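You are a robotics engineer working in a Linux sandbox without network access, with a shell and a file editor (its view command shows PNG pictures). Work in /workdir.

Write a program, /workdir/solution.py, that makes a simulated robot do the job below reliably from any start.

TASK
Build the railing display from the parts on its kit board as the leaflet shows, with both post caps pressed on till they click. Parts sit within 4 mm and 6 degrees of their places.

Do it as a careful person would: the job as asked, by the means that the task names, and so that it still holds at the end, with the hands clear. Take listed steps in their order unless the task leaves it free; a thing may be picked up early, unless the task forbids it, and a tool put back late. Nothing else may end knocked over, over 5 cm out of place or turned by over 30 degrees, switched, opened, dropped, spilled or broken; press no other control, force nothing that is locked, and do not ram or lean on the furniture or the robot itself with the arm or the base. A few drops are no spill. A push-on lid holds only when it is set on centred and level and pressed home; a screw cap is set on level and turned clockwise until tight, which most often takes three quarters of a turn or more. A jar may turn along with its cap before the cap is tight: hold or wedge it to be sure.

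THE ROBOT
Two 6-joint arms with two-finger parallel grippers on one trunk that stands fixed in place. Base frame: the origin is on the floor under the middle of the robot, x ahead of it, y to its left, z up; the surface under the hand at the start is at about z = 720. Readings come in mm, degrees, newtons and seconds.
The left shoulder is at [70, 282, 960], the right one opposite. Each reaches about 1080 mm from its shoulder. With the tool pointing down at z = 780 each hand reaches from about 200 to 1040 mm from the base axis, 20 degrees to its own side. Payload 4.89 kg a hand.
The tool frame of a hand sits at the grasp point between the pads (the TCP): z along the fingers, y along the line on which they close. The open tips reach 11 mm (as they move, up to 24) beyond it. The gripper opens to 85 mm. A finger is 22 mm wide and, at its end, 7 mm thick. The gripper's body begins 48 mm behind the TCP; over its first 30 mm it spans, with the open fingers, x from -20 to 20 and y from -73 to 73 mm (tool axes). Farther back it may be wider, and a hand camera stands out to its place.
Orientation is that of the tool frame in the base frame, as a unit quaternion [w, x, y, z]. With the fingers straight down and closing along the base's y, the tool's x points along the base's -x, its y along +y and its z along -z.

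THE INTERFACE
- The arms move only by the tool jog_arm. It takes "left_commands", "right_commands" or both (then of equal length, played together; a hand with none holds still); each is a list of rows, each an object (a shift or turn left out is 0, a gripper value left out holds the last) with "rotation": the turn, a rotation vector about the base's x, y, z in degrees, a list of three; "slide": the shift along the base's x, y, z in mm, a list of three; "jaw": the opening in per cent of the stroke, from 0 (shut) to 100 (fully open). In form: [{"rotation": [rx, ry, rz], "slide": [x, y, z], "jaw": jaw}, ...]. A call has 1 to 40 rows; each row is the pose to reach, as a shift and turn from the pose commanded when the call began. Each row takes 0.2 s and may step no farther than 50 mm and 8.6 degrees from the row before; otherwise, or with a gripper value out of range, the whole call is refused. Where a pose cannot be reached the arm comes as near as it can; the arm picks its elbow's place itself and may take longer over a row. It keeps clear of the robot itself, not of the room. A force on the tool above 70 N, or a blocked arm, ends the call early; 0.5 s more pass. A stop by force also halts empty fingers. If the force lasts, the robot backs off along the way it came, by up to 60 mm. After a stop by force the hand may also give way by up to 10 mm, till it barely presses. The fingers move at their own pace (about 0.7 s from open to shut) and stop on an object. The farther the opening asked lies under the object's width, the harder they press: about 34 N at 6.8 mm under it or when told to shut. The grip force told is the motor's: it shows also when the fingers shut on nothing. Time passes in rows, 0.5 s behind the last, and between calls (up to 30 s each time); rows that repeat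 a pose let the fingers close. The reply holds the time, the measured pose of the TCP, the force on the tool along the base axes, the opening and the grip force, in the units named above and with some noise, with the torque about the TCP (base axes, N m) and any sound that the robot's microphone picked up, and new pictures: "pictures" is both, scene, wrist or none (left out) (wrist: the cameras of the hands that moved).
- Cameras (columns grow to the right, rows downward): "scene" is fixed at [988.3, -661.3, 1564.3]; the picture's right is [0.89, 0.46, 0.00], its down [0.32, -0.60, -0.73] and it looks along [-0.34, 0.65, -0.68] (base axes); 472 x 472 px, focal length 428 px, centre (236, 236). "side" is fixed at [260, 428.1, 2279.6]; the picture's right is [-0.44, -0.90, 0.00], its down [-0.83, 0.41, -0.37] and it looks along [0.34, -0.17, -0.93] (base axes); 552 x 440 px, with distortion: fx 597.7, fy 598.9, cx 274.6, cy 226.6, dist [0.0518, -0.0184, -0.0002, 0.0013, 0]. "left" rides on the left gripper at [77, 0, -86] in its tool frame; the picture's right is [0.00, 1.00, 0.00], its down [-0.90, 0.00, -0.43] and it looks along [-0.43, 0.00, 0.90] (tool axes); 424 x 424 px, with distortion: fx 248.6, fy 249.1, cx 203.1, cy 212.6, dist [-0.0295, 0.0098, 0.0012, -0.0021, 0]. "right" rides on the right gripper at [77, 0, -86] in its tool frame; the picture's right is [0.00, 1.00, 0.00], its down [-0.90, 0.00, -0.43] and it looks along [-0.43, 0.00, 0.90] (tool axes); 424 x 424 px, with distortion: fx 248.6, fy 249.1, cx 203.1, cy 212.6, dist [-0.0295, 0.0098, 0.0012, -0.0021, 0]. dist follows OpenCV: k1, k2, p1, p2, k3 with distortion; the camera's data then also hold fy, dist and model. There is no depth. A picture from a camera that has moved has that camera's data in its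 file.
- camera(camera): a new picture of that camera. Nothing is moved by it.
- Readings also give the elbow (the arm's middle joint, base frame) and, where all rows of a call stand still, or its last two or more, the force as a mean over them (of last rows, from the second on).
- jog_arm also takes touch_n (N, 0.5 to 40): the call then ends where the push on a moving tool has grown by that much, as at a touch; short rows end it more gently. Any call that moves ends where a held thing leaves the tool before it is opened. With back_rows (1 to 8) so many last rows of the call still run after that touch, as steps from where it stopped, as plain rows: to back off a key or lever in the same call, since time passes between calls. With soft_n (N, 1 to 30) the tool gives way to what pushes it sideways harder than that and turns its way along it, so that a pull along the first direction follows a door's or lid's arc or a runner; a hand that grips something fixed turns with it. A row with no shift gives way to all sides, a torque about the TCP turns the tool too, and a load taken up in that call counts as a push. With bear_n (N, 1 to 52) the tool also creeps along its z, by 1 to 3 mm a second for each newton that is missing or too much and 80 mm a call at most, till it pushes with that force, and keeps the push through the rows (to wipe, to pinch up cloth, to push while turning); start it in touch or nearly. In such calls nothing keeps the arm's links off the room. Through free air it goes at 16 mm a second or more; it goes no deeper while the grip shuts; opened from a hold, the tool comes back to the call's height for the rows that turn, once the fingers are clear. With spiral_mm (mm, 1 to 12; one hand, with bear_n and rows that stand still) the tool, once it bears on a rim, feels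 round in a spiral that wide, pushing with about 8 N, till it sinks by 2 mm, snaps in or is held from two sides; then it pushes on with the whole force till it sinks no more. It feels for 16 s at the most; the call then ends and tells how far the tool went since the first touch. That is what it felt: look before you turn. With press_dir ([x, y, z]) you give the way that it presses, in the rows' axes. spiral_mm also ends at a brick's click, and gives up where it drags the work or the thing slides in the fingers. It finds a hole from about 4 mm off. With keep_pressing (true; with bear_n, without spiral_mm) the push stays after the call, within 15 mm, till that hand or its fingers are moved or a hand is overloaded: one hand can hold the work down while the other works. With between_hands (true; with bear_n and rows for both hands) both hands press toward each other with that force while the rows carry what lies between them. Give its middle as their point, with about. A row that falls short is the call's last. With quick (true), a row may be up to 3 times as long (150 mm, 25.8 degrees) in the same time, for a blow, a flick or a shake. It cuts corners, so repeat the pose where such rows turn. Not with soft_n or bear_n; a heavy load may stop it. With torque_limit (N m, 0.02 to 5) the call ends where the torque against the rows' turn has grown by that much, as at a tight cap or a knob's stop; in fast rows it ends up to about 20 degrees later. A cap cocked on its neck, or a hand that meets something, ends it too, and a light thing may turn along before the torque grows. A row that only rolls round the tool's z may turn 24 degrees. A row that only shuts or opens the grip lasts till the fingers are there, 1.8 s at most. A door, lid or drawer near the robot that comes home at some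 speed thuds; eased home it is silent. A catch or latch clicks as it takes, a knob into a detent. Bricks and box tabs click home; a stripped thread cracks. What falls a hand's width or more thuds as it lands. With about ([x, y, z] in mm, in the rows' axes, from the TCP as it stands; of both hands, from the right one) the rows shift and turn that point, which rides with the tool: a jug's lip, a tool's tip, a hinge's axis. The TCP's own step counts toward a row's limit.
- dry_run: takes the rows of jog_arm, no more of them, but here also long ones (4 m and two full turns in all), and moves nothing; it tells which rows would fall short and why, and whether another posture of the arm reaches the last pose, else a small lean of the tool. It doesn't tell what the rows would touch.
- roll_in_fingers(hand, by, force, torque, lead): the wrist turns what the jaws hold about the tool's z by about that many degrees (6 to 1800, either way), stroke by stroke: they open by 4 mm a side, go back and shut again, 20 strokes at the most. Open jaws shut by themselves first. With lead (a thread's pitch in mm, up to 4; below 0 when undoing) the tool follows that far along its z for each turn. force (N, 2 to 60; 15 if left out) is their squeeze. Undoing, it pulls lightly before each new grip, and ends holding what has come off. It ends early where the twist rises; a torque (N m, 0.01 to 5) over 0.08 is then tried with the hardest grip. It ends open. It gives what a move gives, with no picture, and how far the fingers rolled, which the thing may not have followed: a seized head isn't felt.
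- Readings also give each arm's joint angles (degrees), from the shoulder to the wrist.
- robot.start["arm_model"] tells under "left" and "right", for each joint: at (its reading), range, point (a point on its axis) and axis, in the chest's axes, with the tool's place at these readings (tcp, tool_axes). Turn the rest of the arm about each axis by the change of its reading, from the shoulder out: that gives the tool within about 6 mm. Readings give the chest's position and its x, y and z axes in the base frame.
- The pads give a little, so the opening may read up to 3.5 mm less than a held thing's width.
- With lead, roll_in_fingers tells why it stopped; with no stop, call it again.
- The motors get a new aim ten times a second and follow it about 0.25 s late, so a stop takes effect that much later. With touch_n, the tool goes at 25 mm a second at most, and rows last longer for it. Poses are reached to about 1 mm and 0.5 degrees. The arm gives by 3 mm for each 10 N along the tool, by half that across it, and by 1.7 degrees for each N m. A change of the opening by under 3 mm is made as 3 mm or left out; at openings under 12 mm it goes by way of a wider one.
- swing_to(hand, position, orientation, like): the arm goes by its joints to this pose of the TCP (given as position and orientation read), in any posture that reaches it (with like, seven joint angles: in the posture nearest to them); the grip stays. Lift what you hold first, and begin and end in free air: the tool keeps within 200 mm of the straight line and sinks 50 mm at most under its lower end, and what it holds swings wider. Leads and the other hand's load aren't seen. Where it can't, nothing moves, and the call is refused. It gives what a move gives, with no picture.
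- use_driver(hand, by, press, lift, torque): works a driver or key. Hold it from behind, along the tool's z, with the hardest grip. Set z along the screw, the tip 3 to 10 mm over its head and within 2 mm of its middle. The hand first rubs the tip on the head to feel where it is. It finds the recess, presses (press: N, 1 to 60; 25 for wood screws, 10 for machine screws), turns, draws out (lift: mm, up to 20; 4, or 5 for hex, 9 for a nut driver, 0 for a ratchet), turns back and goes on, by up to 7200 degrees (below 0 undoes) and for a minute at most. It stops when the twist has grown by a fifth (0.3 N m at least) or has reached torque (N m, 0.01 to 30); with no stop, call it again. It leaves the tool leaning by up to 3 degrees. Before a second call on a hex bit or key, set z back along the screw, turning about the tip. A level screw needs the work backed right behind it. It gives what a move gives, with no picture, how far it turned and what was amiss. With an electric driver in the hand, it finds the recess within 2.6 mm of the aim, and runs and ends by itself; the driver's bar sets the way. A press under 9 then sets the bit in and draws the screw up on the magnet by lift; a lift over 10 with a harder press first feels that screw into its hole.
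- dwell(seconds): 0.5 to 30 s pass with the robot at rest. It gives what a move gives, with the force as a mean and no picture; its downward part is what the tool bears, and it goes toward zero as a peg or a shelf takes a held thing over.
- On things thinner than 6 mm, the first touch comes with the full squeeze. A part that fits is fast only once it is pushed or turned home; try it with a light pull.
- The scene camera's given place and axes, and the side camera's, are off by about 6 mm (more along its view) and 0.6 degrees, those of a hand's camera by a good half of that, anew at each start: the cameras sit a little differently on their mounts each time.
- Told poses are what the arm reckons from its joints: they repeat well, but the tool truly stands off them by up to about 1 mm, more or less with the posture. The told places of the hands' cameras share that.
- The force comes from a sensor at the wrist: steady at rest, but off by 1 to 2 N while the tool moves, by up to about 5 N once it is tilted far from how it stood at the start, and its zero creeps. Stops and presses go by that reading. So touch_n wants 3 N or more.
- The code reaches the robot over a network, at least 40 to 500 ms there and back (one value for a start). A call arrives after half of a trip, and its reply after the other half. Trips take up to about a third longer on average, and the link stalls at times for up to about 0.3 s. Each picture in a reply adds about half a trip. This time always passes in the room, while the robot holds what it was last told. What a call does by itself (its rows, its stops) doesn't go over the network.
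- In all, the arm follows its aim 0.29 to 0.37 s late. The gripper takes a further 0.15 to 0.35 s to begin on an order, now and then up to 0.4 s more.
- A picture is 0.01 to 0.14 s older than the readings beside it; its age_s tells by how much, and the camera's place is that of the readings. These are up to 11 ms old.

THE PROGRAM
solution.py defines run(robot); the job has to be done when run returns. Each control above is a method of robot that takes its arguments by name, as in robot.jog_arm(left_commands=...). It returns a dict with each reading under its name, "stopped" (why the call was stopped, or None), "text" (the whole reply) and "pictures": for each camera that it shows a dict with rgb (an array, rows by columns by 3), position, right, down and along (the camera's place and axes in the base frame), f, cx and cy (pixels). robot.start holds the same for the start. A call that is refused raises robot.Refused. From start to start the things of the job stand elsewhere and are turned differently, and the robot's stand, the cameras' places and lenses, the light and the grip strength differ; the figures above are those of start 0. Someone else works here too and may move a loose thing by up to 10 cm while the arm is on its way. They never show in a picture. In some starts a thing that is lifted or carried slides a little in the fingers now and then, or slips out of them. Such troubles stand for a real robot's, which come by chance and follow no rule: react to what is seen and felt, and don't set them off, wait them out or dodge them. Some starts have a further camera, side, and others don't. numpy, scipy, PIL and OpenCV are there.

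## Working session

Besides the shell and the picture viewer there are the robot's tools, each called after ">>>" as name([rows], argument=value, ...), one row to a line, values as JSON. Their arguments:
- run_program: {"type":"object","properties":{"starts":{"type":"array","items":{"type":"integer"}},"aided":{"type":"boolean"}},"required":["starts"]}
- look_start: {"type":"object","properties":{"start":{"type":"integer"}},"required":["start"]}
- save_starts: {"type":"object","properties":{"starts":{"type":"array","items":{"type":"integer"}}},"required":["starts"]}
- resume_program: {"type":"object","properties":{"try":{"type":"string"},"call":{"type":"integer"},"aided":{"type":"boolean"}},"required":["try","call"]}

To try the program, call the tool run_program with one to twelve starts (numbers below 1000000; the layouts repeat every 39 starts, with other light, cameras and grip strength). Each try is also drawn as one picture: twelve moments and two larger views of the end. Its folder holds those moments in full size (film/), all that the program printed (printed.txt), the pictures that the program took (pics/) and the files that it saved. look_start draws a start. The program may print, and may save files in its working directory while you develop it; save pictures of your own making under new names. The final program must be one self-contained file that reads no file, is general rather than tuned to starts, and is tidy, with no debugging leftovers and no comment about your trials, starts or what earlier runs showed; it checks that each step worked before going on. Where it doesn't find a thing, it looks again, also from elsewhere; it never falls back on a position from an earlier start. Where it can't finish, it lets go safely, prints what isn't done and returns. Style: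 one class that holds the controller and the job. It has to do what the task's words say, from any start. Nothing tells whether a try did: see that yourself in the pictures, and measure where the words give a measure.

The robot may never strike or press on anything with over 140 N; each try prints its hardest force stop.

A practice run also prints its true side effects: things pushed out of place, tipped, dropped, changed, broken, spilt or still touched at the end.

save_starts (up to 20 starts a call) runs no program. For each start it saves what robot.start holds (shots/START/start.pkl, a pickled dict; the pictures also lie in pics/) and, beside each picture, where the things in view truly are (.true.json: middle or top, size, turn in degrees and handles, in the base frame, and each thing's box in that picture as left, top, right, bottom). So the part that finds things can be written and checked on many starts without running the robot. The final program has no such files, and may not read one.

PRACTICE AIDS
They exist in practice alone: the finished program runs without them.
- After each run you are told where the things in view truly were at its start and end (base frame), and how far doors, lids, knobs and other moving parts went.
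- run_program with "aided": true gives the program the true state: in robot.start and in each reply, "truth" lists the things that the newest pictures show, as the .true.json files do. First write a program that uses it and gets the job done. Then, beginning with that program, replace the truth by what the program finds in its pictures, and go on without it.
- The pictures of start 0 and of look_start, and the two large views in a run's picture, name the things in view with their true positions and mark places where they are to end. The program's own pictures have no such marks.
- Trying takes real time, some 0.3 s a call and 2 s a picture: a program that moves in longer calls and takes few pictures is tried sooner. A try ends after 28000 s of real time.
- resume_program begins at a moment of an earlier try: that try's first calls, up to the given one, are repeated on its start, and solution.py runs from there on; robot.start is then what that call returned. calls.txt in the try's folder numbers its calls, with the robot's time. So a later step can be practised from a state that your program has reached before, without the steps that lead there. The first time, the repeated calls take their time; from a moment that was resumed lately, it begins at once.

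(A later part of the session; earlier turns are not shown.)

>>> run_program(starts=[135,136,137,138,139,140,141,142,143,144,145,146])

```text
start 135: the program ran to its end; ended at 900 s after 504 calls; force stops 0; side effects: none; picture: runs/035_start135/film.png
truly, at the start (base frame, mm): white trim collar middle [771.0, 471.0, 740.0], turned -139.0 degrees; bracketed post sleeve middle [836.0, -250.0, 841.0], turned -171.0 degrees; white trim collar middle [743.0, 703.0, 736.0], turned -1.0 degrees; bracketed post sleeve middle [725.0, -358.0, 830.0], turned 46.0 degrees; white rail support middle [678.0, 497.0, 753.0], turned -71.0 degrees; white bottom rail middle [621.0, 584.0, 746.0], turned -87.0 degrees; silver guide rail middle [672.0, 88.0, 742.0], turned 77.0 degrees; black baluster middle [758.0, -93.0, 804.0], turned -90.0 degrees; black baluster middle [758.0, -140.0, 804.0], turned -90.0 degrees; black baluster middle [758.0, -187.0, 804.0], turned -90.0 degrees; black baluster middle [758.0, -234.0, 804.0], turned -90.0 degrees; black baluster middle [758.0, -281.0, 804.0], turned -90.0 degrees; cedar hand rail middle [622.0, -212.0, 739.0], turned 89.0 degrees; black post cap middle [868.0, 473.0, 748.0], turned -95.0 degrees; black post cap middle [815.0, 572.0, 748.0], turned 14.0 degrees; vice jaw middle [532.0, -580.0, 950.0], slid to -0.0 (shut 0.0, open 80.0)
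truly, at the end (base frame, mm): white trim collar middle [813.0, 13.0, 768.0], turned -90.0 degrees; bracketed post sleeve middle [813.0, 343.0, 869.0], turned -90.0 degrees; white trim collar middle [813.0, 353.0, 768.0], turned -90.0 degrees; bracketed post sleeve middle [813.0, 21.0, 869.0], turned 90.0 degrees; white rail support middle [814.0, 183.0, 781.0], turned 46.0 degrees; white bottom rail middle [813.0, 182.0, 819.0], turned -90.0 degrees; silver guide rail middle [812.0, 182.0, 945.0], turned 90.0 degrees; black baluster middle [814.0, 276.0, 882.0], turned -106.0 degrees; black baluster middle [813.0, 229.0, 882.0], turned -75.0 degrees; black baluster middle [812.0, 182.0, 882.0], turned -60.0 degrees; black baluster middle [812.0, 135.0, 882.0], turned -75.0 degrees; black baluster middle [813.0, 87.0, 882.0], turned -45.0 degrees; cedar hand rail middle [812.0, 182.0, 957.0], turned 90.0 degrees; black post cap middle [813.0, 12.0, 986.0], turned -90.0 degrees; black post cap middle [813.0, 352.0, 986.0], turned 90.0 degrees; vice jaw middle [532.0, -580.0, 950.0], slid to -0.0 (shut 0.0, open 80.0)
truly, parts that move: vice jaw slides from 0 (shut) to 80 (open) mm: -0 at the start, -0 to -0 on the way, -0 at the end
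The railing display is built and both caps have clicked.

start 136: the program ran to its end; ended at 1252 s after 532 calls; force stops 0; side effects: none; picture: runs/035_start136/film.png
truly, at the start (base frame, mm): white trim collar middle [756.0, 465.0, 740.0], turned -82.0 degrees; bracketed post sleeve middle [1022.0, -50.0, 763.0], turned 0.0 degrees; white trim collar middle [746.0, 626.0, 740.0], turned -114.0 degrees; bracketed post sleeve middle [876.0, -308.0, 841.0], turned -104.0 degrees; white rail support middle [827.0, 714.0, 742.0], turned 54.0 degrees; white bottom rail middle [663.0, 503.0, 746.0], turned -90.0 degrees; silver guide rail middle [636.0, 196.0, 742.0], turned 99.0 degrees; black baluster middle [758.0, -93.0, 804.0], turned -90.0 degrees; black baluster middle [758.0, -140.0, 804.0], turned -90.0 degrees; black baluster middle [758.0, -187.0, 804.0], turned -90.0 degrees; black baluster middle [758.0, -234.0, 804.0], turned -90.0 degrees; black baluster middle [758.0, -281.0, 804.0], turned -90.0 degrees; cedar hand rail middle [668.0, -137.0, 744.0], turned -90.0 degrees; black post cap middle [881.0, 483.0, 748.0], turned -117.0 degrees; black post cap middle [868.0, 568.0, 748.0], turned -85.0 degrees
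truly, at the end (base frame, mm): white trim collar middle [813.0, 353.0, 768.0], turned -1.0 degrees; bracketed post sleeve middle [813.0, 22.0, 869.0], turned 89.0 degrees; white trim collar middle [813.0, 12.0, 768.0], turned 89.0 degrees; bracketed post sleeve middle [813.0, 344.0, 869.0], turned -91.0 degrees; white rail support middle [814.0, 183.0, 781.0], turned -21.0 degrees; white bottom rail middle [814.0, 183.0, 819.0], turned -90.0 degrees; silver guide rail middle [813.0, 183.0, 945.0], turned -90.0 degrees; black baluster middle [814.0, 277.0, 882.0], turned -60.0 degrees; black baluster middle [813.0, 230.0, 882.0], turned -15.0 degrees; black baluster middle [814.0, 183.0, 882.0], turned -44.0 degrees; black baluster middle [814.0, 135.0, 882.0], turned -45.0 degrees; black baluster middle [813.0, 89.0, 882.0], turned -45.0 degrees; cedar hand rail middle [813.0, 184.0, 957.0], turned -90.0 degrees; black post cap middle [813.0, 13.0, 986.0], turned -91.0 degrees; black post cap middle [813.0, 353.0, 986.0], turned 180.0 degrees; vice jaw middle [532.0, -580.0, 950.0], slid to -0.0 (shut 0.0, open 80.0)
truly, parts that move: vice jaw slides from 0 (shut) to 80 (open) mm: -0 at the start, -0 to -0 on the way, -0 at the end
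The railing display is built and both caps have clicked.

start 137: the program ran to its end; ended at 957 s after 496 calls; force stops 0; side effects: none; picture: runs/035_start137/film.png
truly, at the start (base frame, mm): white trim collar middle [858.0, 533.0, 740.0], turned -94.0 degrees; bracketed post sleeve middle [732.0, 25.0, 841.0], turned -22.0 degrees; white trim collar middle [887.0, 751.0, 737.0], turned 8.0 degrees; bracketed post sleeve middle [946.0, -150.0, 841.0], turned 120.0 degrees; white rail support middle [985.0, 713.0, 753.0], turned -87.0 degrees; white bottom rail middle [763.0, 553.0, 746.0], turned -90.0 degrees; silver guide rail middle [790.0, 225.0, 742.0], turned -87.0 degrees; black baluster middle [858.0, -43.0, 804.0], turned -90.0 degrees; black baluster middle [858.0, -90.0, 804.0], turned -90.0 degrees; black baluster middle [858.0, -137.0, 804.0], turned -90.0 degrees; black baluster middle [858.0, -184.0, 804.0], turned -90.0 degrees; black baluster middle [858.0, -231.0, 804.0], turned -90.0 degrees; cedar hand rail middle [755.0, -232.0, 744.0], turned -78.0 degrees; black post cap middle [968.0, 523.0, 748.0], turned -95.0 degrees; black post cap middle [918.0, 631.0, 748.0], turned -21.0 degrees; vice screw bar middle [558.0, -530.0, 926.0], turned to -0.0 degrees (shut 0.0, open 200.0)
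truly, at the end (base frame, mm): white trim collar middle [913.0, 62.0, 768.0], turned -180.0 degrees; bracketed post sleeve middle [913.0, 393.0, 869.0], turned -91.0 degrees; white trim collar middle [913.0, 403.0, 768.0], turned -90.0 degrees; bracketed post sleeve middle [912.0, 72.0, 869.0], turned 90.0 degrees; white rail support middle [913.0, 233.0, 781.0], turned -103.0 degrees; white bottom rail middle [912.0, 232.0, 819.0], turned 90.0 degrees; silver guide rail middle [912.0, 233.0, 945.0], turned 90.0 degrees; black baluster middle [912.0, 326.0, 882.0], turned -59.0 degrees; black baluster middle [912.0, 279.0, 882.0], turned -30.0 degrees; black baluster middle [911.0, 232.0, 882.0], turned -30.0 degrees; black baluster middle [912.0, 186.0, 882.0], turned -45.0 degrees; black baluster middle [912.0, 137.0, 882.0], turned -45.0 degrees; cedar hand rail middle [912.0, 232.0, 957.0], turned -90.0 degrees; black post cap middle [912.0, 63.0, 986.0], turned -90.0 degrees; black post cap middle [913.0, 402.0, 986.0], turned 0.0 degrees; vice screw bar middle [558.0, -530.0, 926.0], turned to -0.0 degrees (shut 0.0, open 200.0)
truly, parts that move: vice screw bar turns from 0 (shut) to 200 (open) degrees: -0 at the start, -0 to -0 on the way, -0 at the end; vice jaw slides from 0 (shut) to 80 (open) mm: -0 at the start, -0 to -0 on the way, -0 at the end
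The railing display is built and both caps have clicked.

start 138: the program ran to its end; ended at 1122 s after 518 calls; force stops 0; side effects: none; picture: runs/035_start138/film.png
truly, at the start (base frame, mm): white trim collar middle [758.0, 483.0, 740.0], turned -94.0 degrees; bracketed post sleeve middle [831.0, -145.0, 841.0], turned 166.0 degrees; white trim collar middle [758.0, 598.0, 740.0], turned -86.0 degrees; bracketed post sleeve middle [833.0, -242.0, 841.0], turned 67.0 degrees; white rail support middle [913.0, 497.0, 753.0], turned 177.0 degrees; white bottom rail middle [633.0, 523.0, 746.0], turned 103.0 degrees; silver guide rail middle [641.0, 82.0, 742.0], turned -75.0 degrees; black baluster middle [758.0, -93.0, 804.0], turned -90.0 degrees; black baluster middle [758.0, -140.0, 804.0], turned -90.0 degrees; black baluster middle [758.0, -187.0, 804.0], turned -90.0 degrees; black baluster middle [758.0, -234.0, 804.0], turned -90.0 degrees; black baluster middle [758.0, -281.0, 804.0], turned -90.0 degrees; cedar hand rail middle [652.0, -268.0, 744.0], turned 81.0 degrees; black post cap middle [784.0, 700.0, 744.0], turned -129.0 degrees; black post cap middle [845.0, 498.0, 748.0], turned 97.0 degrees; railing display base middle [813.0, 183.0, 800.0], turned -90.0 degrees
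truly, at the end (base frame, mm): white trim collar middle [813.0, 353.0, 768.0], turned -90.0 degrees; bracketed post sleeve middle [814.0, 343.0, 869.0], turned -90.0 degrees; white trim collar middle [813.0, 12.0, 768.0], turned -90.0 degrees; bracketed post sleeve middle [813.0, 21.0, 869.0], turned 91.0 degrees; white rail support middle [813.0, 183.0, 781.0], turned 177.0 degrees; white bottom rail middle [813.0, 182.0, 819.0], turned 90.0 degrees; silver guide rail middle [813.0, 181.0, 945.0], turned 90.0 degrees; black baluster middle [814.0, 275.0, 882.0], turned -45.0 degrees; black baluster middle [814.0, 228.0, 882.0], turned -30.0 degrees; black baluster middle [814.0, 182.0, 882.0], turned -60.0 degrees; black baluster middle [813.0, 134.0, 882.0], turned -75.0 degrees; black baluster middle [813.0, 87.0, 882.0], turned -75.0 degrees; cedar hand rail middle [813.0, 182.0, 957.0], turned 90.0 degrees; black post cap middle [813.0, 12.0, 986.0], turned -179.0 degrees; black post cap middle [814.0, 352.0, 986.0], turned -180.0 degrees; vice jaw middle [532.0, -580.0, 950.0], slid to -0.0 (shut 0.0, open 80.0)
truly, parts that move: vice jaw slides from 0 (shut) to 80 (open) mm: -0 at the start, -0 to -0 on the way, -0 at the end
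collar: the collar slipped out of the fingers; trying again
guide rail: the guide rail slipped out of the fingers; trying again
The railing display is built and both caps have clicked.

start 139: the program ran to its end; ended at 1046 s after 533 calls; force stops 0; side effects: none; picture: runs/035_start139/film.png
truly, at the start (base frame, mm): white trim collar middle [758.0, 483.0, 740.0], turned -94.0 degrees; bracketed post sleeve middle [860.0, -98.0, 841.0], turned -31.0 degrees; white trim collar middle [750.0, 655.0, 740.0], turned -104.0 degrees; bracketed post sleeve middle [865.0, -306.0, 841.0], turned 168.0 degrees; white rail support middle [619.0, 591.0, 753.0], turned -171.0 degrees; white bottom rail middle [663.0, 503.0, 746.0], turned -90.0 degrees; silver guide rail middle [663.0, 183.0, 742.0], turned -90.0 degrees; black baluster middle [758.0, -93.0, 804.0], turned -90.0 degrees; black baluster middle [758.0, -140.0, 804.0], turned -90.0 degrees; black baluster middle [758.0, -187.0, 804.0], turned -90.0 degrees; black baluster middle [758.0, -234.0, 804.0], turned -90.0 degrees; black baluster middle [758.0, -281.0, 804.0], turned -90.0 degrees; cedar hand rail middle [636.0, -229.0, 744.0], turned 81.0 degrees; black post cap middle [887.0, 482.0, 748.0], turned -62.0 degrees; black post cap middle [868.0, 568.0, 748.0], turned -85.0 degrees; railing display base middle [813.0, 183.0, 800.0], turned -90.0 degrees
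truly, at the end (base frame, mm): white trim collar middle [813.0, 353.0, 768.0], turned 0.0 degrees; bracketed post sleeve middle [814.0, 344.0, 869.0], turned -90.0 degrees; white trim collar middle [813.0, 13.0, 768.0], turned -180.0 degrees; bracketed post sleeve middle [813.0, 22.0, 869.0], turned 90.0 degrees; white rail support middle [813.0, 182.0, 781.0], turned -80.0 degrees; white bottom rail middle [814.0, 184.0, 819.0], turned 90.0 degrees; silver guide rail middle [813.0, 183.0, 945.0], turned 90.0 degrees; black baluster middle [814.0, 278.0, 882.0], turned -135.0 degrees; black baluster middle [813.0, 230.0, 882.0], turned -30.0 degrees; black baluster middle [813.0, 184.0, 882.0], turned -30.0 degrees; black baluster middle [813.0, 137.0, 882.0], turned -75.0 degrees; black baluster middle [813.0, 90.0, 882.0], turned -45.0 degrees; cedar hand rail middle [813.0, 182.0, 957.0], turned 90.0 degrees; black post cap middle [813.0, 13.0, 986.0], turned 0.0 degrees; black post cap middle [814.0, 353.0, 986.0], turned -89.0 degrees; vice jaw middle [532.0, -580.0, 950.0], slid to -0.0 (shut 0.0, open 80.0)
truly, parts that move: vice jaw slides from 0 (shut) to 80 (open) mm: -0 at the start, -0 to -0 on the way, -0 at the end
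guide rail: the guide rail slipped out of the fingers; trying again
hand rail: the hand rail slipped out of the fingers; trying again
The railing display is built and both caps have clicked.

start 140: the program ran to its end; ended at 1336 s after 560 calls; force stops 0; side effects: none; picture: runs/035_start140/film.png
truly, at the start (base frame, mm): white trim collar middle [844.0, 531.0, 740.0], turned 116.0 degrees; bracketed post sleeve middle [788.0, -319.0, 830.0], turned 148.0 degrees; white trim collar middle [762.0, 675.0, 740.0], turned 81.0 degrees; bracketed post sleeve middle [850.0, -141.0, 841.0], turned 30.0 degrees; white rail support middle [883.0, 618.0, 753.0], turned -107.0 degrees; white bottom rail middle [663.0, 553.0, 746.0], turned -90.0 degrees; silver guide rail middle [663.0, 233.0, 742.0], turned -90.0 degrees; black baluster middle [758.0, -43.0, 804.0], turned -90.0 degrees; black baluster middle [758.0, -90.0, 804.0], turned -90.0 degrees; black baluster middle [758.0, -137.0, 804.0], turned -90.0 degrees; black baluster middle [758.0, -184.0, 804.0], turned -90.0 degrees; black baluster middle [758.0, -231.0, 804.0], turned -90.0 degrees; cedar hand rail middle [673.0, -126.0, 744.0], turned -99.0 degrees; black post cap middle [886.0, 680.0, 748.0], turned 7.0 degrees; black post cap middle [834.0, 773.0, 737.0], turned -23.0 degrees; railing display base middle [813.0, 233.0, 800.0], turned -90.0 degrees
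truly, at the end (base frame, mm): white trim collar middle [812.0, 63.0, 768.0], turned -179.0 degrees; bracketed post sleeve middle [813.0, 393.0, 869.0], turned -90.0 degrees; white trim collar middle [813.0, 403.0, 768.0], turned 0.0 degrees; bracketed post sleeve middle [813.0, 72.0, 869.0], turned 91.0 degrees; white rail support middle [813.0, 234.0, 781.0], turned 57.0 degrees; white bottom rail middle [813.0, 232.0, 819.0], turned -90.0 degrees; silver guide rail middle [813.0, 232.0, 945.0], turned -90.0 degrees; black baluster middle [813.0, 326.0, 882.0], turned 14.0 degrees; black baluster middle [812.0, 279.0, 882.0], turned -75.0 degrees; black baluster middle [813.0, 232.0, 882.0], turned -76.0 degrees; black baluster middle [813.0, 185.0, 882.0], turned -60.0 degrees; black baluster middle [813.0, 138.0, 882.0], turned -60.0 degrees; cedar hand rail middle [812.0, 233.0, 957.0], turned -90.0 degrees; black post cap middle [813.0, 402.0, 986.0], turned 0.0 degrees; black post cap middle [813.0, 63.0, 986.0], turned -89.0 degrees; vice jaw middle [533.0, -530.0, 950.0], slid to -0.0 (shut 0.0, open 80.0)
truly, parts that move: vice jaw slides from 0 (shut) to 80 (open) mm: -0 at the start, -0 to -0 on the way, -0 at the end
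support: the support slipped out of the fingers; trying again
bottom rail: the bottom rail slipped out of the fingers; trying again
baluster: the baluster slipped out of the fingers; trying again
The railing display is built and both caps have clicked.

start 141: the program ran to its end; ended at 1144 s after 568 calls; force stops 0; side effects: none; picture: runs/035_start141/film.png
truly, at the start (base frame, mm): white trim collar middle [924.0, 579.0, 740.0], turned 96.0 degrees; bracketed post sleeve middle [877.0, -106.0, 841.0], turned 131.0 degrees; white trim collar middle [788.0, 601.0, 740.0], turned -14.0 degrees; bracketed post sleeve middle [910.0, -232.0, 841.0], turned -123.0 degrees; white rail support middle [828.0, 441.0, 753.0], turned -68.0 degrees; white bottom rail middle [713.0, 503.0, 746.0], turned -90.0 degrees; silver guide rail middle [713.0, 183.0, 742.0], turned -90.0 degrees; black baluster middle [808.0, -93.0, 804.0], turned -90.0 degrees; black baluster middle [808.0, -140.0, 804.0], turned -90.0 degrees; black baluster middle [808.0, -187.0, 804.0], turned -90.0 degrees; black baluster middle [808.0, -234.0, 804.0], turned -90.0 degrees; black baluster middle [808.0, -281.0, 804.0], turned -90.0 degrees; cedar hand rail middle [718.0, -137.0, 744.0], turned -90.0 degrees; black post cap middle [905.0, 477.0, 748.0], turned -15.0 degrees; black post cap middle [837.0, 715.0, 738.0], turned 68.0 degrees; vice jaw middle [582.0, -580.0, 950.0], slid to -0.0 (shut 0.0, open 80.0)
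truly, at the end (base frame, mm): white trim collar middle [863.0, 353.0, 768.0], turned 90.0 degrees; bracketed post sleeve middle [864.0, 344.0, 869.0], turned -90.0 degrees; white trim collar middle [863.0, 13.0, 768.0], turned 90.0 degrees; bracketed post sleeve middle [863.0, 22.0, 869.0], turned 90.0 degrees; white rail support middle [864.0, 182.0, 781.0], turned -8.0 degrees; white bottom rail middle [863.0, 183.0, 819.0], turned 90.0 degrees; silver guide rail middle [863.0, 183.0, 945.0], turned 90.0 degrees; black baluster middle [863.0, 276.0, 882.0], turned -60.0 degrees; black baluster middle [864.0, 230.0, 882.0], turned -60.0 degrees; black baluster middle [863.0, 182.0, 882.0], turned -45.0 degrees; black baluster middle [863.0, 136.0, 882.0], turned -45.0 degrees; black baluster middle [862.0, 88.0, 882.0], turned -38.0 degrees; cedar hand rail middle [863.0, 183.0, 957.0], turned -90.0 degrees; black post cap middle [864.0, 353.0, 986.0], turned 0.0 degrees; black post cap middle [863.0, 13.0, 987.0], turned 0.0 degrees; vice jaw middle [582.0, -580.0, 950.0], slid to -0.0 (shut 0.0, open 80.0)
truly, parts that move: vice jaw slides from 0 (shut) to 80 (open) mm: -0 at the start, -0 to -0 on the way, -0 at the end
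baluster: it sits askew; trying again
The railing display is built and both caps have clicked.

start 142: the program ran to its end; ended at 1124 s after 487 calls; force stops 0; side effects: none; picture: runs/035_start142/film.png
truly, at the start (base frame, mm): white trim collar middle [758.0, 533.0, 740.0], turned -94.0 degrees; bracketed post sleeve middle [903.0, -178.0, 841.0], turned -169.0 degrees; white trim collar middle [811.0, 729.0, 740.0], turned -34.0 degrees; bracketed post sleeve middle [878.0, -336.0, 829.0], turned -83.0 degrees; white rail support middle [912.0, 686.0, 753.0], turned 53.0 degrees; white bottom rail middle [663.0, 553.0, 746.0], turned -90.0 degrees; silver guide rail middle [663.0, 233.0, 742.0], turned -90.0 degrees; black baluster middle [758.0, -43.0, 804.0], turned -90.0 degrees; black baluster middle [758.0, -90.0, 804.0], turned -90.0 degrees; black baluster middle [758.0, -137.0, 804.0], turned -90.0 degrees; black baluster middle [758.0, -184.0, 804.0], turned -90.0 degrees; black baluster middle [758.0, -231.0, 804.0], turned -90.0 degrees; cedar hand rail middle [639.0, -118.0, 744.0], turned -98.0 degrees; black post cap middle [861.0, 516.0, 748.0], turned -72.0 degrees; black post cap middle [868.0, 618.0, 748.0], turned -85.0 degrees; vice screw bar middle [458.0, -530.0, 926.0], turned to -0.0 degrees (shut 0.0, open 200.0)
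truly, at the end (base frame, mm): white trim collar middle [813.0, 403.0, 768.0], turned -90.0 degrees; bracketed post sleeve middle [814.0, 393.0, 869.0], turned -90.0 degrees; white trim collar middle [812.0, 63.0, 768.0], turned -89.0 degrees; bracketed post sleeve middle [813.0, 72.0, 869.0], turned 91.0 degrees; white rail support middle [814.0, 233.0, 781.0], turned 39.0 degrees; white bottom rail middle [813.0, 232.0, 819.0], turned -90.0 degrees; silver guide rail middle [813.0, 232.0, 945.0], turned -90.0 degrees; black baluster middle [814.0, 326.0, 882.0], turned -105.0 degrees; black baluster middle [813.0, 279.0, 882.0], turned -68.0 degrees; black baluster middle [813.0, 232.0, 882.0], turned -75.0 degrees; black baluster middle [1006.0, 103.0, 728.0], turned 92.0 degrees; black baluster middle [814.0, 185.0, 882.0], turned -135.0 degrees; cedar hand rail middle [639.0, -118.0, 744.0], turned -98.0 degrees; black post cap middle [861.0, 516.0, 748.0], turned -72.0 degrees; black post cap middle [868.0, 618.0, 748.0], turned -85.0 degrees; vice jaw middle [532.0, -530.0, 950.0], slid to -0.0 (shut 0.0, open 80.0)
truly, parts that move: vice screw bar turns from 0 (shut) to 200 (open) degrees: -0 at the start, -0 to -0 on the way, -0 at the end; vice jaw slides from 0 (shut) to 80 (open) mm: -0 at the start, -0 to -0 on the way, -0 at the end
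baluster: the baluster slipped out of the fingers; trying again
baluster: the baluster slipped out of the fingers; trying again
baluster: no hand can take it where it lies; trying again
baluster: no hand can take it where it lies; trying again
baluster: no hand can take it where it lies; trying again
baluster: no hand can take it where it lies; trying again
baluster: no hand can take it where it lies; trying again
baluster: no hand can take it where it lies; trying again
baluster: no hand can take it where it lies; trying again
baluster: no hand can take it where it lies; trying again
Not done: 1 x baluster not put in; 1 x hand rail not put in; 2 x cap not put in

start 143: the program ran to its end; ended at 1043 s after 516 calls; force stops 0; side effects: none; picture: runs/035_start143/film.png
truly, at the start (base frame, mm): white trim collar middle [758.0, 483.0, 740.0], turned -94.0 degrees; bracketed post sleeve middle [884.0, -387.0, 829.0], turned -95.0 degrees; white trim collar middle [772.0, 697.0, 737.0], turned 161.0 degrees; bracketed post sleeve middle [851.0, -212.0, 841.0], turned 22.0 degrees; white rail support middle [713.0, 556.0, 753.0], turned 90.0 degrees; white bottom rail middle [663.0, 503.0, 746.0], turned -90.0 degrees; silver guide rail middle [663.0, 183.0, 742.0], turned -90.0 degrees; black baluster middle [758.0, -93.0, 804.0], turned -90.0 degrees; black baluster middle [758.0, -140.0, 804.0], turned -90.0 degrees; black baluster middle [758.0, -187.0, 804.0], turned -90.0 degrees; black baluster middle [758.0, -234.0, 804.0], turned -90.0 degrees; black baluster middle [758.0, -281.0, 804.0], turned -90.0 degrees; cedar hand rail middle [664.0, -246.0, 744.0], turned 93.0 degrees; black post cap middle [868.0, 473.0, 748.0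], turned -95.0 degrees; black post cap middle [872.0, 592.0, 748.0], turned 2.0 degrees; vice jaw middle [532.0, -580.0, 950.0], slid to -0.0 (shut 0.0, open 80.0)
truly, at the end (base frame, mm): white trim collar middle [813.0, 13.0, 768.0], turned 0.0 degrees; bracketed post sleeve middle [813.0, 22.0, 869.0], turned 90.0 degrees; white trim collar middle [814.0, 352.0, 768.0], turned -1.0 degrees; bracketed post sleeve middle [813.0, 343.0, 869.0], turned -90.0 degrees; white rail support middle [813.0, 182.0, 781.0], turned -151.0 degrees; white bottom rail middle [813.0, 182.0, 819.0], turned -90.0 degrees; silver guide rail middle [813.0, 183.0, 945.0], turned 90.0 degrees; black baluster middle [813.0, 276.0, 882.0], turned -75.0 degrees; black baluster middle [813.0, 229.0, 882.0], turned -61.0 degrees; black baluster middle [813.0, 182.0, 882.0], turned -30.0 degrees; black baluster middle [813.0, 135.0, 882.0], turned -15.0 degrees; black baluster middle [813.0, 88.0, 882.0], turned -45.0 degrees; cedar hand rail middle [813.0, 182.0, 957.0], turned 90.0 degrees; black post cap middle [813.0, 352.0, 986.0], turned 90.0 degrees; black post cap middle [813.0, 13.0, 986.0], turned 0.0 degrees; vice jaw middle [532.0, -580.0, 950.0], slid to -0.0 (shut 0.0, open 80.0)
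truly, parts that move: vice jaw slides from 0 (shut) to 80 (open) mm: -0 at the start, -0 to -0 on the way, -0 at the end
The railing display is built and both caps have clicked.

start 144: the program ran to its end; ended at 1127 s after 508 calls; force stops 0; side effects: none; picture: runs/035_start144/film.png
truly, at the start (base frame, mm): white trim collar middle [829.0, 470.0, 740.0], turned -174.0 degrees; bracketed post sleeve middle [919.0, -127.0, 841.0], turned 180.0 degrees; white trim collar middle [843.0, 707.0, 736.0], turned -103.0 degrees; bracketed post sleeve middle [911.0, -267.0, 841.0], turned 48.0 degrees; white rail support middle [783.0, 552.0, 753.0], turned -80.0 degrees; white bottom rail middle [713.0, 503.0, 746.0], turned -90.0 degrees; silver guide rail middle [713.0, 183.0, 742.0], turned -90.0 degrees; black baluster middle [808.0, -93.0, 804.0], turned -90.0 degrees; black baluster middle [808.0, -140.0, 804.0], turned -90.0 degrees; black baluster middle [808.0, -187.0, 804.0], turned -90.0 degrees; black baluster middle [808.0, -234.0, 804.0], turned -90.0 degrees; black baluster middle [808.0, -281.0, 804.0], turned -90.0 degrees; cedar hand rail middle [707.0, -289.0, 744.0], turned -84.0 degrees; black post cap middle [918.0, 473.0, 748.0], turned -95.0 degrees; black post cap middle [918.0, 568.0, 748.0], turned -85.0 degrees; vice jaw middle [582.0, -580.0, 950.0], slid to -0.0 (shut 0.0, open 80.0)
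truly, at the end (base frame, mm): white trim collar middle [863.0, 13.0, 768.0], turned -90.0 degrees; bracketed post sleeve middle [864.0, 343.0, 869.0], turned -90.0 degrees; white trim collar middle [864.0, 353.0, 768.0], turned 90.0 degrees; bracketed post sleeve middle [863.0, 21.0, 869.0], turned 91.0 degrees; white rail support middle [864.0, 183.0, 781.0], turned -129.0 degrees; white bottom rail middle [863.0, 182.0, 819.0], turned 90.0 degrees; silver guide rail middle [863.0, 181.0, 945.0], turned 90.0 degrees; black baluster middle [864.0, 276.0, 882.0], turned -90.0 degrees; black baluster middle [863.0, 228.0, 882.0], turned -60.0 degrees; black baluster middle [863.0, 181.0, 882.0], turned -45.0 degrees; black baluster middle [863.0, 134.0, 882.0], turned -45.0 degrees; black baluster middle [862.0, 87.0, 882.0], turned -60.0 degrees; cedar hand rail middle [863.0, 182.0, 957.0], turned -90.0 degrees; black post cap middle [864.0, 352.0, 986.0], turned 1.0 degrees; black post cap middle [863.0, 12.0, 986.0], turned -89.0 degrees; vice jaw middle [582.0, -580.0, 950.0], slid to -0.0 (shut 0.0, open 80.0)
truly, parts that move: vice jaw slides from 0 (shut) to 80 (open) mm: -0 at the start, -0 to -0 on the way, -0 at the end
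support: the support is no longer where it was; trying again
The railing display is built and both caps have clicked.

start 145: the program ran to its end; ended at 995 s after 493 calls; force stops 0; side effects: none; picture: runs/035_start145/film.png
truly, at the start (base frame, mm): white trim collar middle [788.0, 562.0, 740.0], turned 91.0 degrees; bracketed post sleeve middle [865.0, -158.0, 841.0], turned -90.0 degrees; white trim collar middle [785.0, 685.0, 740.0], turned -8.0 degrees; bracketed post sleeve middle [835.0, -354.0, 830.0], turned 118.0 degrees; white rail support middle [927.0, 725.0, 742.0], turned 105.0 degrees; white bottom rail middle [713.0, 503.0, 746.0], turned -90.0 degrees; silver guide rail middle [713.0, 183.0, 742.0], turned -90.0 degrees; black baluster middle [808.0, -93.0, 804.0], turned -90.0 degrees; black baluster middle [808.0, -140.0, 804.0], turned -90.0 degrees; black baluster middle [808.0, -187.0, 804.0], turned -90.0 degrees; black baluster middle [808.0, -234.0, 804.0], turned -90.0 degrees; black baluster middle [808.0, -281.0, 804.0], turned -90.0 degrees; cedar hand rail middle [718.0, -137.0, 744.0], turned -90.0 degrees; black post cap middle [871.0, 459.0, 748.0], turned 52.0 degrees; black post cap middle [894.0, 560.0, 748.0], turned -94.0 degrees; vice jaw middle [582.0, -580.0, 950.0], slid to -0.0 (shut 0.0, open 80.0)
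truly, at the end (base frame, mm): white trim collar middle [863.0, 12.0, 768.0], turned 0.0 degrees; bracketed post sleeve middle [864.0, 344.0, 869.0], turned -90.0 degrees; white trim collar middle [863.0, 353.0, 768.0], turned -90.0 degrees; bracketed post sleeve middle [864.0, 22.0, 869.0], turned 90.0 degrees; white rail support middle [863.0, 182.0, 781.0], turned 60.0 degrees; white bottom rail middle [864.0, 183.0, 819.0], turned 90.0 degrees; silver guide rail middle [864.0, 182.0, 945.0], turned 90.0 degrees; black baluster middle [864.0, 276.0, 882.0], turned -89.0 degrees; black baluster middle [864.0, 229.0, 882.0], turned -45.0 degrees; black baluster middle [864.0, 183.0, 882.0], turned -44.0 degrees; black baluster middle [864.0, 135.0, 882.0], turned -45.0 degrees; black baluster middle [864.0, 88.0, 882.0], turned -60.0 degrees; cedar hand rail middle [864.0, 183.0, 957.0], turned -90.0 degrees; black post cap middle [864.0, 353.0, 986.0], turned -180.0 degrees; black post cap middle [864.0, 13.0, 986.0], turned -90.0 degrees; vice jaw middle [582.0, -580.0, 950.0], slid to -0.0 (shut 0.0, open 80.0)
truly, parts that move: vice jaw slides from 0 (shut) to 80 (open) mm: -0 at the start, -0 to -0 on the way, -0 at the end
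The railing display is built and both caps have clicked.

start 146: the program ran to its end; ended at 963 s after 508 calls; force stops 0; side effects: none; picture: runs/035_start146/film.png
truly, at the start (base frame, mm): white trim collar middle [758.0, 483.0, 740.0], turned -94.0 degrees; bracketed post sleeve middle [827.0, -173.0, 841.0], turned -1.0 degrees; white trim collar middle [758.0, 598.0, 740.0], turned -86.0 degrees; bracketed post sleeve middle [927.0, -226.0, 841.0], turned 14.0 degrees; white rail support middle [813.0, 732.0, 742.0], turned -6.0 degrees; white bottom rail middle [662.0, 570.0, 746.0], turned -101.0 degrees; silver guide rail middle [663.0, 183.0, 742.0], turned -90.0 degrees; black baluster middle [758.0, -93.0, 804.0], turned -90.0 degrees; black baluster middle [758.0, -140.0, 804.0], turned -90.0 degrees; black baluster middle [758.0, -187.0, 804.0], turned -90.0 degrees; black baluster middle [758.0, -234.0, 804.0], turned -90.0 degrees; black baluster middle [758.0, -281.0, 804.0], turned -90.0 degrees; cedar hand rail middle [668.0, -137.0, 744.0], turned -90.0 degrees; black post cap middle [868.0, 473.0, 748.0], turned -95.0 degrees; black post cap middle [868.0, 568.0, 748.0], turned -85.0 degrees; railing display base middle [813.0, 183.0, 800.0], turned -90.0 degrees
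truly, at the end (base frame, mm): white trim collar middle [813.0, 353.0, 768.0], turned 0.0 degrees; bracketed post sleeve middle [813.0, 343.0, 869.0], turned -90.0 degrees; white trim collar middle [812.0, 13.0, 768.0], turned -90.0 degrees; bracketed post sleeve middle [813.0, 22.0, 869.0], turned 90.0 degrees; white rail support middle [813.0, 182.0, 781.0], turned -50.0 degrees; white bottom rail middle [813.0, 182.0, 819.0], turned -90.0 degrees; silver guide rail middle [812.0, 183.0, 945.0], turned -90.0 degrees; black baluster middle [813.0, 277.0, 882.0], turned -75.0 degrees; black baluster middle [813.0, 229.0, 882.0], turned -45.0 degrees; black baluster middle [813.0, 182.0, 882.0], turned -46.0 degrees; black baluster middle [813.0, 135.0, 882.0], turned -75.0 degrees; black baluster middle [813.0, 88.0, 882.0], turned -45.0 degrees; cedar hand rail middle [812.0, 182.0, 957.0], turned -90.0 degrees; black post cap middle [813.0, 352.0, 986.0], turned -90.0 degrees; black post cap middle [813.0, 13.0, 986.0], turned -90.0 degrees; vice jaw middle [532.0, -580.0, 950.0], slid to -0.0 (shut 0.0, open 80.0)
truly, parts that move: vice jaw slides from 0 (shut) to 80 (open) mm: -0 at the start, -0 to -0 on the way, -0 at the end
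sleeve: the sleeve slipped out of the fingers; trying again
The railing display is built and both caps have clicked.
```

```bash
cd /workdir && grep -n -E "^===|PRINT|found|PICK|DRAG|slipped" runs/035_start142/log.txt | tail -42 | cut -c1-210; echo; tail -32 runs/035_start141/log.txt | cut -c1-220
```

```text
387:PRINT baluster: the baluster slipped out of the fingers; trying again
388:=== STEP baluster [  0. -47.  78.] call 356 real 569 cpu 70
394:  found baluster at [-20.2 -59.7  64.8] sup 0.56 tint 0.73 seen 152 
396:DRAG baluster at [-20.2 -59.7  64.8] sup 0.56 tint 0.73 seen 152 
397:PICK left baluster at [ -55.  -463.6   73.3] sup 0.84 tint 0.73 seen 226  grasp [ -5.7   5.7 157.8] z [ 0.4 -0.4 -0.9] x [-0.6  0.6 -0.5]
408:PRINT baluster: the baluster slipped out of the fingers; trying again
409:=== STEP baluster [  0. -47.  78.] call 372 real 615 cpu 95
416:  found baluster at [  -8.5 -230.1   70.4] sup 0.86 tint 0.95 seen 176 
418:DRAG baluster at [-20.2 -59.7  64.8] sup 0.56 tint 0.73 seen 152 
419:PICK right baluster at [  -8.5 -230.1   70.4] sup 0.86 tint 0.95 seen 176  grasp [  0.  20. 116.] z [-0.2  0.9 -0.3] x [0.1 0.3 0.9]
440:=== STEP baluster [  0. -47.  78.] call 397 real 712 cpu 144
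441:DRAG baluster at [-20.2 -59.7  64.8] sup 0.56 tint 0.73 seen 152 
442:PICK right baluster at [  43.5 -363.4    7.7] sup 0.75 tint 0.76 seen 54  grasp [  0.  20. 141.] z [-0.  0. -1.] x [ 0. -1. -0.]
470:=== STEP baluster [  0. -94.  78.] call 424 real 769 cpu 163
471:DRAG baluster at [-20.2 -59.7  64.8] sup 0.56 tint 0.73 seen 152 
472:DRAG baluster at [-20.2 -59.7  64.8] sup 0.56 tint 0.73 seen 152 
473:PRINT baluster: no hand can take it where it lies; trying again
474:=== STEP baluster [  0. -94.  78.] call 424 real 801 cpu 195
475:DRAG baluster at [-20.2 -59.7  64.8] sup 0.56 tint 0.73 seen 152 
476:DRAG baluster at [-20.2 -59.7  64.8] sup 0.56 tint 0.73 seen 152 
477:PRINT baluster: no hand can take it where it lies; trying again
478:=== STEP baluster [  0. -94.  78.] call 424 real 834 cpu 228
479:DRAG baluster at [-20.2 -59.7  64.8] sup 0.56 tint 0.73 seen 152 
480:DRAG baluster at [-20.2 -59.7  64.8] sup 0.56 tint 0.73 seen 152 
481:PRINT baluster: no hand can take it where it lies; trying again
482:=== STEP baluster [  0. -94.  78.] call 424 real 866 cpu 260
501:DRAG baluster at [-20.2 -59.7  64.8] sup 0.56 tint 0.73 seen 152 
502:DRAG baluster at [-20.2 -59.7  64.8] sup 0.56 tint 0.73 seen 152 
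503:PRINT baluster: no hand can take it where it lies; trying again
504:=== STEP baluster [  0. -94.  78.] call 452 real 939 cpu 296
505:DRAG baluster at [-20.2 -59.7  64.8] sup 0.56 tint 0.73 seen 152 
506:PRINT baluster: no hand can take it where it lies; trying again
507:=== STEP baluster [  0. -94.  78.] call 452 real 959 cpu 315
508:DRAG baluster at [-20.2 -59.7  64.8] sup 0.56 tint 0.73 seen 152 
509:PRINT baluster: no hand can take it where it lies; trying again
510:=== STEP baluster [  0. -94.  78.] call 452 real 979 cpu 335
529:DRAG baluster at [-20.2 -59.7  64.8] sup 0.56 tint 0.73 seen 152 
530:PRINT baluster: no hand can take it where it lies; trying again
531:=== STEP baluster [  0. -94.  78.] call 480 real 1033 cpu 355
532:DRAG baluster at [-20.2 -59.7  64.8] sup 0.56 tint 0.73 seen 152 
533:PRINT baluster: no hand can take it where it lies; trying again
539:PRINT Not done: 1 x baluster not put in; 1 x hand rail not put in; 2 x cap not put in

   #537 t1076 l n1  p[830.1 700.3 803.7] f[-0.3  0.3 -0.6] w72.0  
   #538 t1079 l n12 touch6 p[834.2 712.9 749.1] f[-0.3  0.2  0.5] w71.5  
   #539 t1081 l n1  jaw0 p[834.3 712.8 749.5] f[ 0.  -0.1 -0.1] w60.0  
   #540 t1083 l n5  p[835.1 712.9 793.6] f[-0.6 -1.1 -1.3] w60.0  
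 measure #541 cap at [-28.3 533.1  51.5] sup 0.70 tint 0.87 seen 79  drift [0.1 0.4 0.1]
 grip change [-0.2  1.3  0.  -0.4  0.6 -0.3]
   #542 t1091 l n36  p[ 858.9   12.1 1042.2] f[ 0.2  0.7 -0.5] w60.0  
   #543 t1096 r n21  p[ 825.2 -124.4 1085.6] f[1.5 1.  2.6] w85.2  
 measure #546 cap at [  -1.3 -170.3  299.9] sup 0.76 tint 0.90 seen 131  drift [ 0.3 -0.1 -0.2] [-0.4  0.   0.1]
 grip change [ 0.4 -1.2  0.4 -0.1 -0.1  0.1]
   #547 t1098 l n1  p[ 859.7   13.4 1043.4] f[-0.1  0.7 -0.9] w60.0  
   #548 t1099 l n1  p[ 858.9   13.9 1042. ] f[-0.9  0.5 -0.5] w60.0  
   #549 t1100 l n1  p[ 859.8   13.5 1042.6] f[-0.6  0.6 -0.3] w60.0  
   #550 t1102 l n6 touch14 p[ 859.8   13.4 1018.6] f[ 0.4  1.2 -0.1] w60.0  
 measure #552 cap at [  -0.4 -169.5  275.7] sup 0.74 tint 0.91 seen 140  drift [ 0.1 -0.  -0.1] [-0.4  0.   0.1]
 grip change [-0.1 -0.2  0.6 -0.1  0.1  0.1]
   #553 t1104 l n1  p[ 859.2   14.2 1017.8] f[-0.2  0.6  0.3] w60.0  
   #554 t1105 l n1  p[ 858.6   13.2 1018.8] f[-0.1  0.1 -1. ] w60.0  
   #555 t1106 l n1  p[ 859.6   13.  1018.4] f[-1.1  0.2 -0.9] w60.0  
   #556 t1108 l n9 touch5.0 soft3 p[ 859.6   13.1 1002.5] f[-0.2  0.7 -0.2] w60.0  
   #557 t1111 l n8 bear24 p[859.3  12.6 998. ] f[ 0.6 -0.8 22.7] w60.0  heard: snap
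   #558 t1112 l n1  jaw72 p[859.4  12.8 997. ] f[0.2 1.  0.7] w72.0  
   #559 t1114 l n6  p[ 840.8   14.4 1050.2] f[ 0.2  1.2 -0.7] w71.5  
 measure #561 cap at [  -0.7 -169.7  255.8] sup 0.88 tint 0.84 seen 153  drift [ 0.2 -0.  -0.1] [-0.4  0.1  0.1]
 inspect cap misfit 0.2 [ 0.1  0.1 -0.2] views 2
   #562 t1120 r n21  p[ 479.8 -400.1 1150.3] f[0.4 0.3 0.1] w85.2  
   #563 t1122 l n8  p[ 715.    97.8 1129.9] f[ 0.2  0.3 -0.9] w71.5  
   #565 t1127 l n18  p[ 519.8  449.7 1100.1] f[-0.1 -0.4  0.2] w72.0  
   #566 t1136 r n38  p[ 672.7  233.4 1109.3] f[-0.5  0.3  2.4] w85.2  
   #568 t1144 r n38  p[ 480.5 -399.9 1151.1] f[0.9 0.4 0.3] w85.2  
PRINT The railing display is built and both caps have clicked.
END real 792 cpu 71
```

View /workdir/runs/035_start142/film.png

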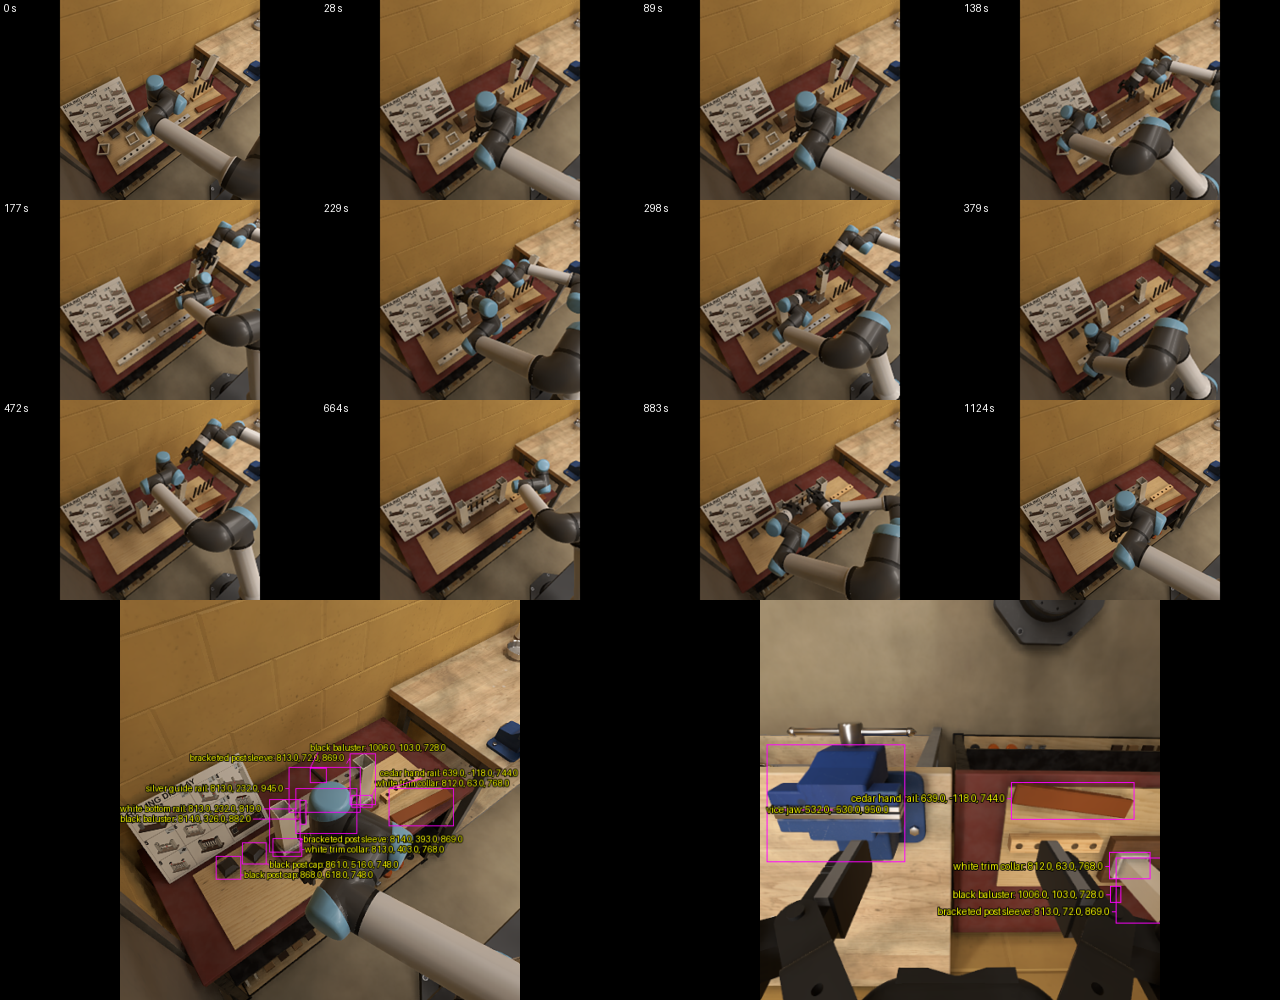

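```bash
cd /workdir && sed -n 372,420p runs/035_start142/log.txt | cut -c1-230; ls runs/035_start142/*search*; grep -h -E "^  found" runs/0{24,25,26,27,28,29,30,31,32,33,34,35}_*/log.txt | awk '{for(i=1;i<=NF;i++){if($i=="sup")s=$(i+1); if($i=="tint")t=$(i+1)}; m=s*((0.4+t)<1?(0.4+t):1); b=int(m*20)/20; h[b]++} END{for(k in h) print k, h[k]}' | sort -n
```

```text
 measure #346 baluster at [ -0.9  -0.8 151.1] sup 0.77 tint 0.85 seen 49  drift [-0.3 -0.2 -0.1] [ 0.1 -0.1  0.2]
 inspect baluster misfit 1.6 [-0.7 -0.1  0. ] views 2
=== STEP baluster [  0. -47.  78.] call 346 real 555 cpu 68
PICK left baluster at [ -54.4 -417.5   73. ] sup 0.82 tint 0.74 seen 216  grasp [ -5.7   5.7 157.8] z [ 0.4 -0.4 -0.9] x [-0.6  0.6 -0.5]
   #347 t659 r n25  p[ 479.8 -399.9 1150. ] f[-0.6  0.4 -0.3] w68.4  
   #348 t660 l n1  jaw28 p[ 793.4  242.2 1053.8] f[ 0.2  0.1 -1.2] w27.2  
   #349 t664 l n18  p[ 726.5 -152.6  949. ] f[ 1.  -1.1 -0.7] w27.2  
 review []  []
   #351 t665 l n1  p[ 732.2 -158.5  935.4] f[ 0.6 -0.9 -1.1] w27.2  
   #352 t668 l n11 touch6 p[ 752.8 -178.3  888.7] f[ 0.6 -1.  -0.9] w27.2  
   #353 t670 l n1  jaw0 p[ 752.9 -178.2  888.5] f[ 0.6 -1.  -0.9] w15.6  
   #354 t671 l n5  p[ 751.6 -178.4  933.3] f[ 0.5 -1.  -1.9] w15.2  
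 measure #355 baluster at [ -54.6 -417.3  109.9] sup 0.83 tint 0.90 seen 60  drift [-0.1 -0.2  0. ]
 grip change [ 3.6  0.7  7.1  0.4  0.4 -0.2]
   #356 t676 l n21  p[ 804.9  157.8 1166. ] f[ 0.2 -0.6 -1.4] w0.0 stopped in row 20 (left hand): the held thing left the tool heard: thud, thud, thud
PRINT baluster: the baluster slipped out of the fingers; trying again
=== STEP baluster [  0. -47.  78.] call 356 real 569 cpu 70
   #357 t678 l n1  jaw85 p[ 804.7  157.6 1166.2] f[ 0.3 -0.7 -1.2] w85.2  
   #358 t681 l n7  p[ 752.7  216.2 1019.6] f[ 0.3 -0.9 -0.7] w85.2  
   #360 t682 l n2  p[ 752.7  216.2 1019.4] f[ 0.2 -0.8 -0.8] w85.2  
   #362 t686 l n17  p[ 717.6  101.6 1063.3] f[-0.3  0.4 -1.4] w85.2  
 review []  []
  found baluster at [-20.2 -59.7  64.8] sup 0.56 tint 0.73 seen 152 
  missing [] cpu 77
DRAG baluster at [-20.2 -59.7  64.8] sup 0.56 tint 0.73 seen 152 
PICK left baluster at [ -55.  -463.6   73.3] sup 0.84 tint 0.73 seen 226  grasp [ -5.7   5.7 157.8] z [ 0.4 -0.4 -0.9] x [-0.6  0.6 -0.5]
   #364 t712 l n1  jaw28 p[ 717.4  101.5 1063.4] f[-0.1  0.4 -1.4] w27.6  
   #365 t716 l n18  p[ 726.5 -200.   949.8] f[ 0.  -0.8 -1. ] w28.1  
 review []  []
   #367 t718 l n1  p[ 733.  -205.1  936.2] f[-0.3 -1.  -1.2] w28.1  
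   #368 t720 l n11 touch6 p[ 752.7 -224.4  888.8] f[ 0.2 -0.7 -1.2] w28.1  
   #369 t722 l n1  jaw0 p[ 752.7 -224.3  888.8] f[-0.1 -0.6 -0.9] w15.6  
   #370 t724 l n5  p[ 751.8 -225.3  934.2] f[ 0.1 -0.9 -1.9] w15.6  
 measure #371 baluster at [ -54.4 -464.5  118.3] sup 0.80 tint 0.92 seen 59  drift [-0.1 -0.3  0.1]
 grip change [-0.3  0.6  0.5  0.2 -0.2 -0.1]
   #372 t727 l n24  p[ 788.8   -3.1 1187.6] f[ 0.6 -0.3 -1.3] w0.0 stopped in row 13 (left hand): the held thing left the tool heard: thud
PRINT baluster: the baluster slipped out of the fingers; trying again
=== STEP baluster [  0. -47.  78.] call 372 real 615 cpu 95
   #373 t732 l n23  p[ 519.9  450.2 1100.3] f[ 0.  -1.3 -0.2] w0.0  
   #374 t734 r n1  jaw85 p[ 480.  -399.8 1149.9] f[-1.2  0.5 -0.3] w85.2  
   #375 t738 r n19  p[ 753.6  -81.2 1019.6] f[-0.8  0.1  0. ] w85.2  
   #377 t743 r n18  p[ 618.7   41.4 1024.5] f[-1.4  1.3 -0.9] w85.2  
   #379 t748 r n19  p[ 827.8 -126.1 1004. ] f[ 0.7 -0.8 -0.1] w85.2  
 review []  []
  found baluster at [  -8.5 -230.1   70.4] sup 0.86 tint 0.95 seen 176 
  missing [] cpu 99
DRAG baluster at [-20.2 -59.7  64.8] sup 0.56 tint 0.73 seen 152 
PICK right baluster at [  -8.5 -230.1   70.4] sup 0.86 tint 0.95 seen 176  grasp [  0.  20. 116.] z [-0.2  0.9 -0.3] x [0.1 0.3 0.9]
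   #381 t780 r n1  jaw28 p[ 827.7 -126.  1004.1] f[ 0.6 -0.6 -0.2] w27.2  
runs/035_start142/o028_search.jpg
runs/035_start142/o363_search.jpg
runs/035_start142/o380_search.jpg
runs/035_start142/o452_search.jpg
runs/035_start142/o480_search.jpg
0.5 3
0.55 10
0.6 40
0.65 107
0.7 166
0.75 376
0.8 467
0.85 285
0.9 60
0.95 1
```

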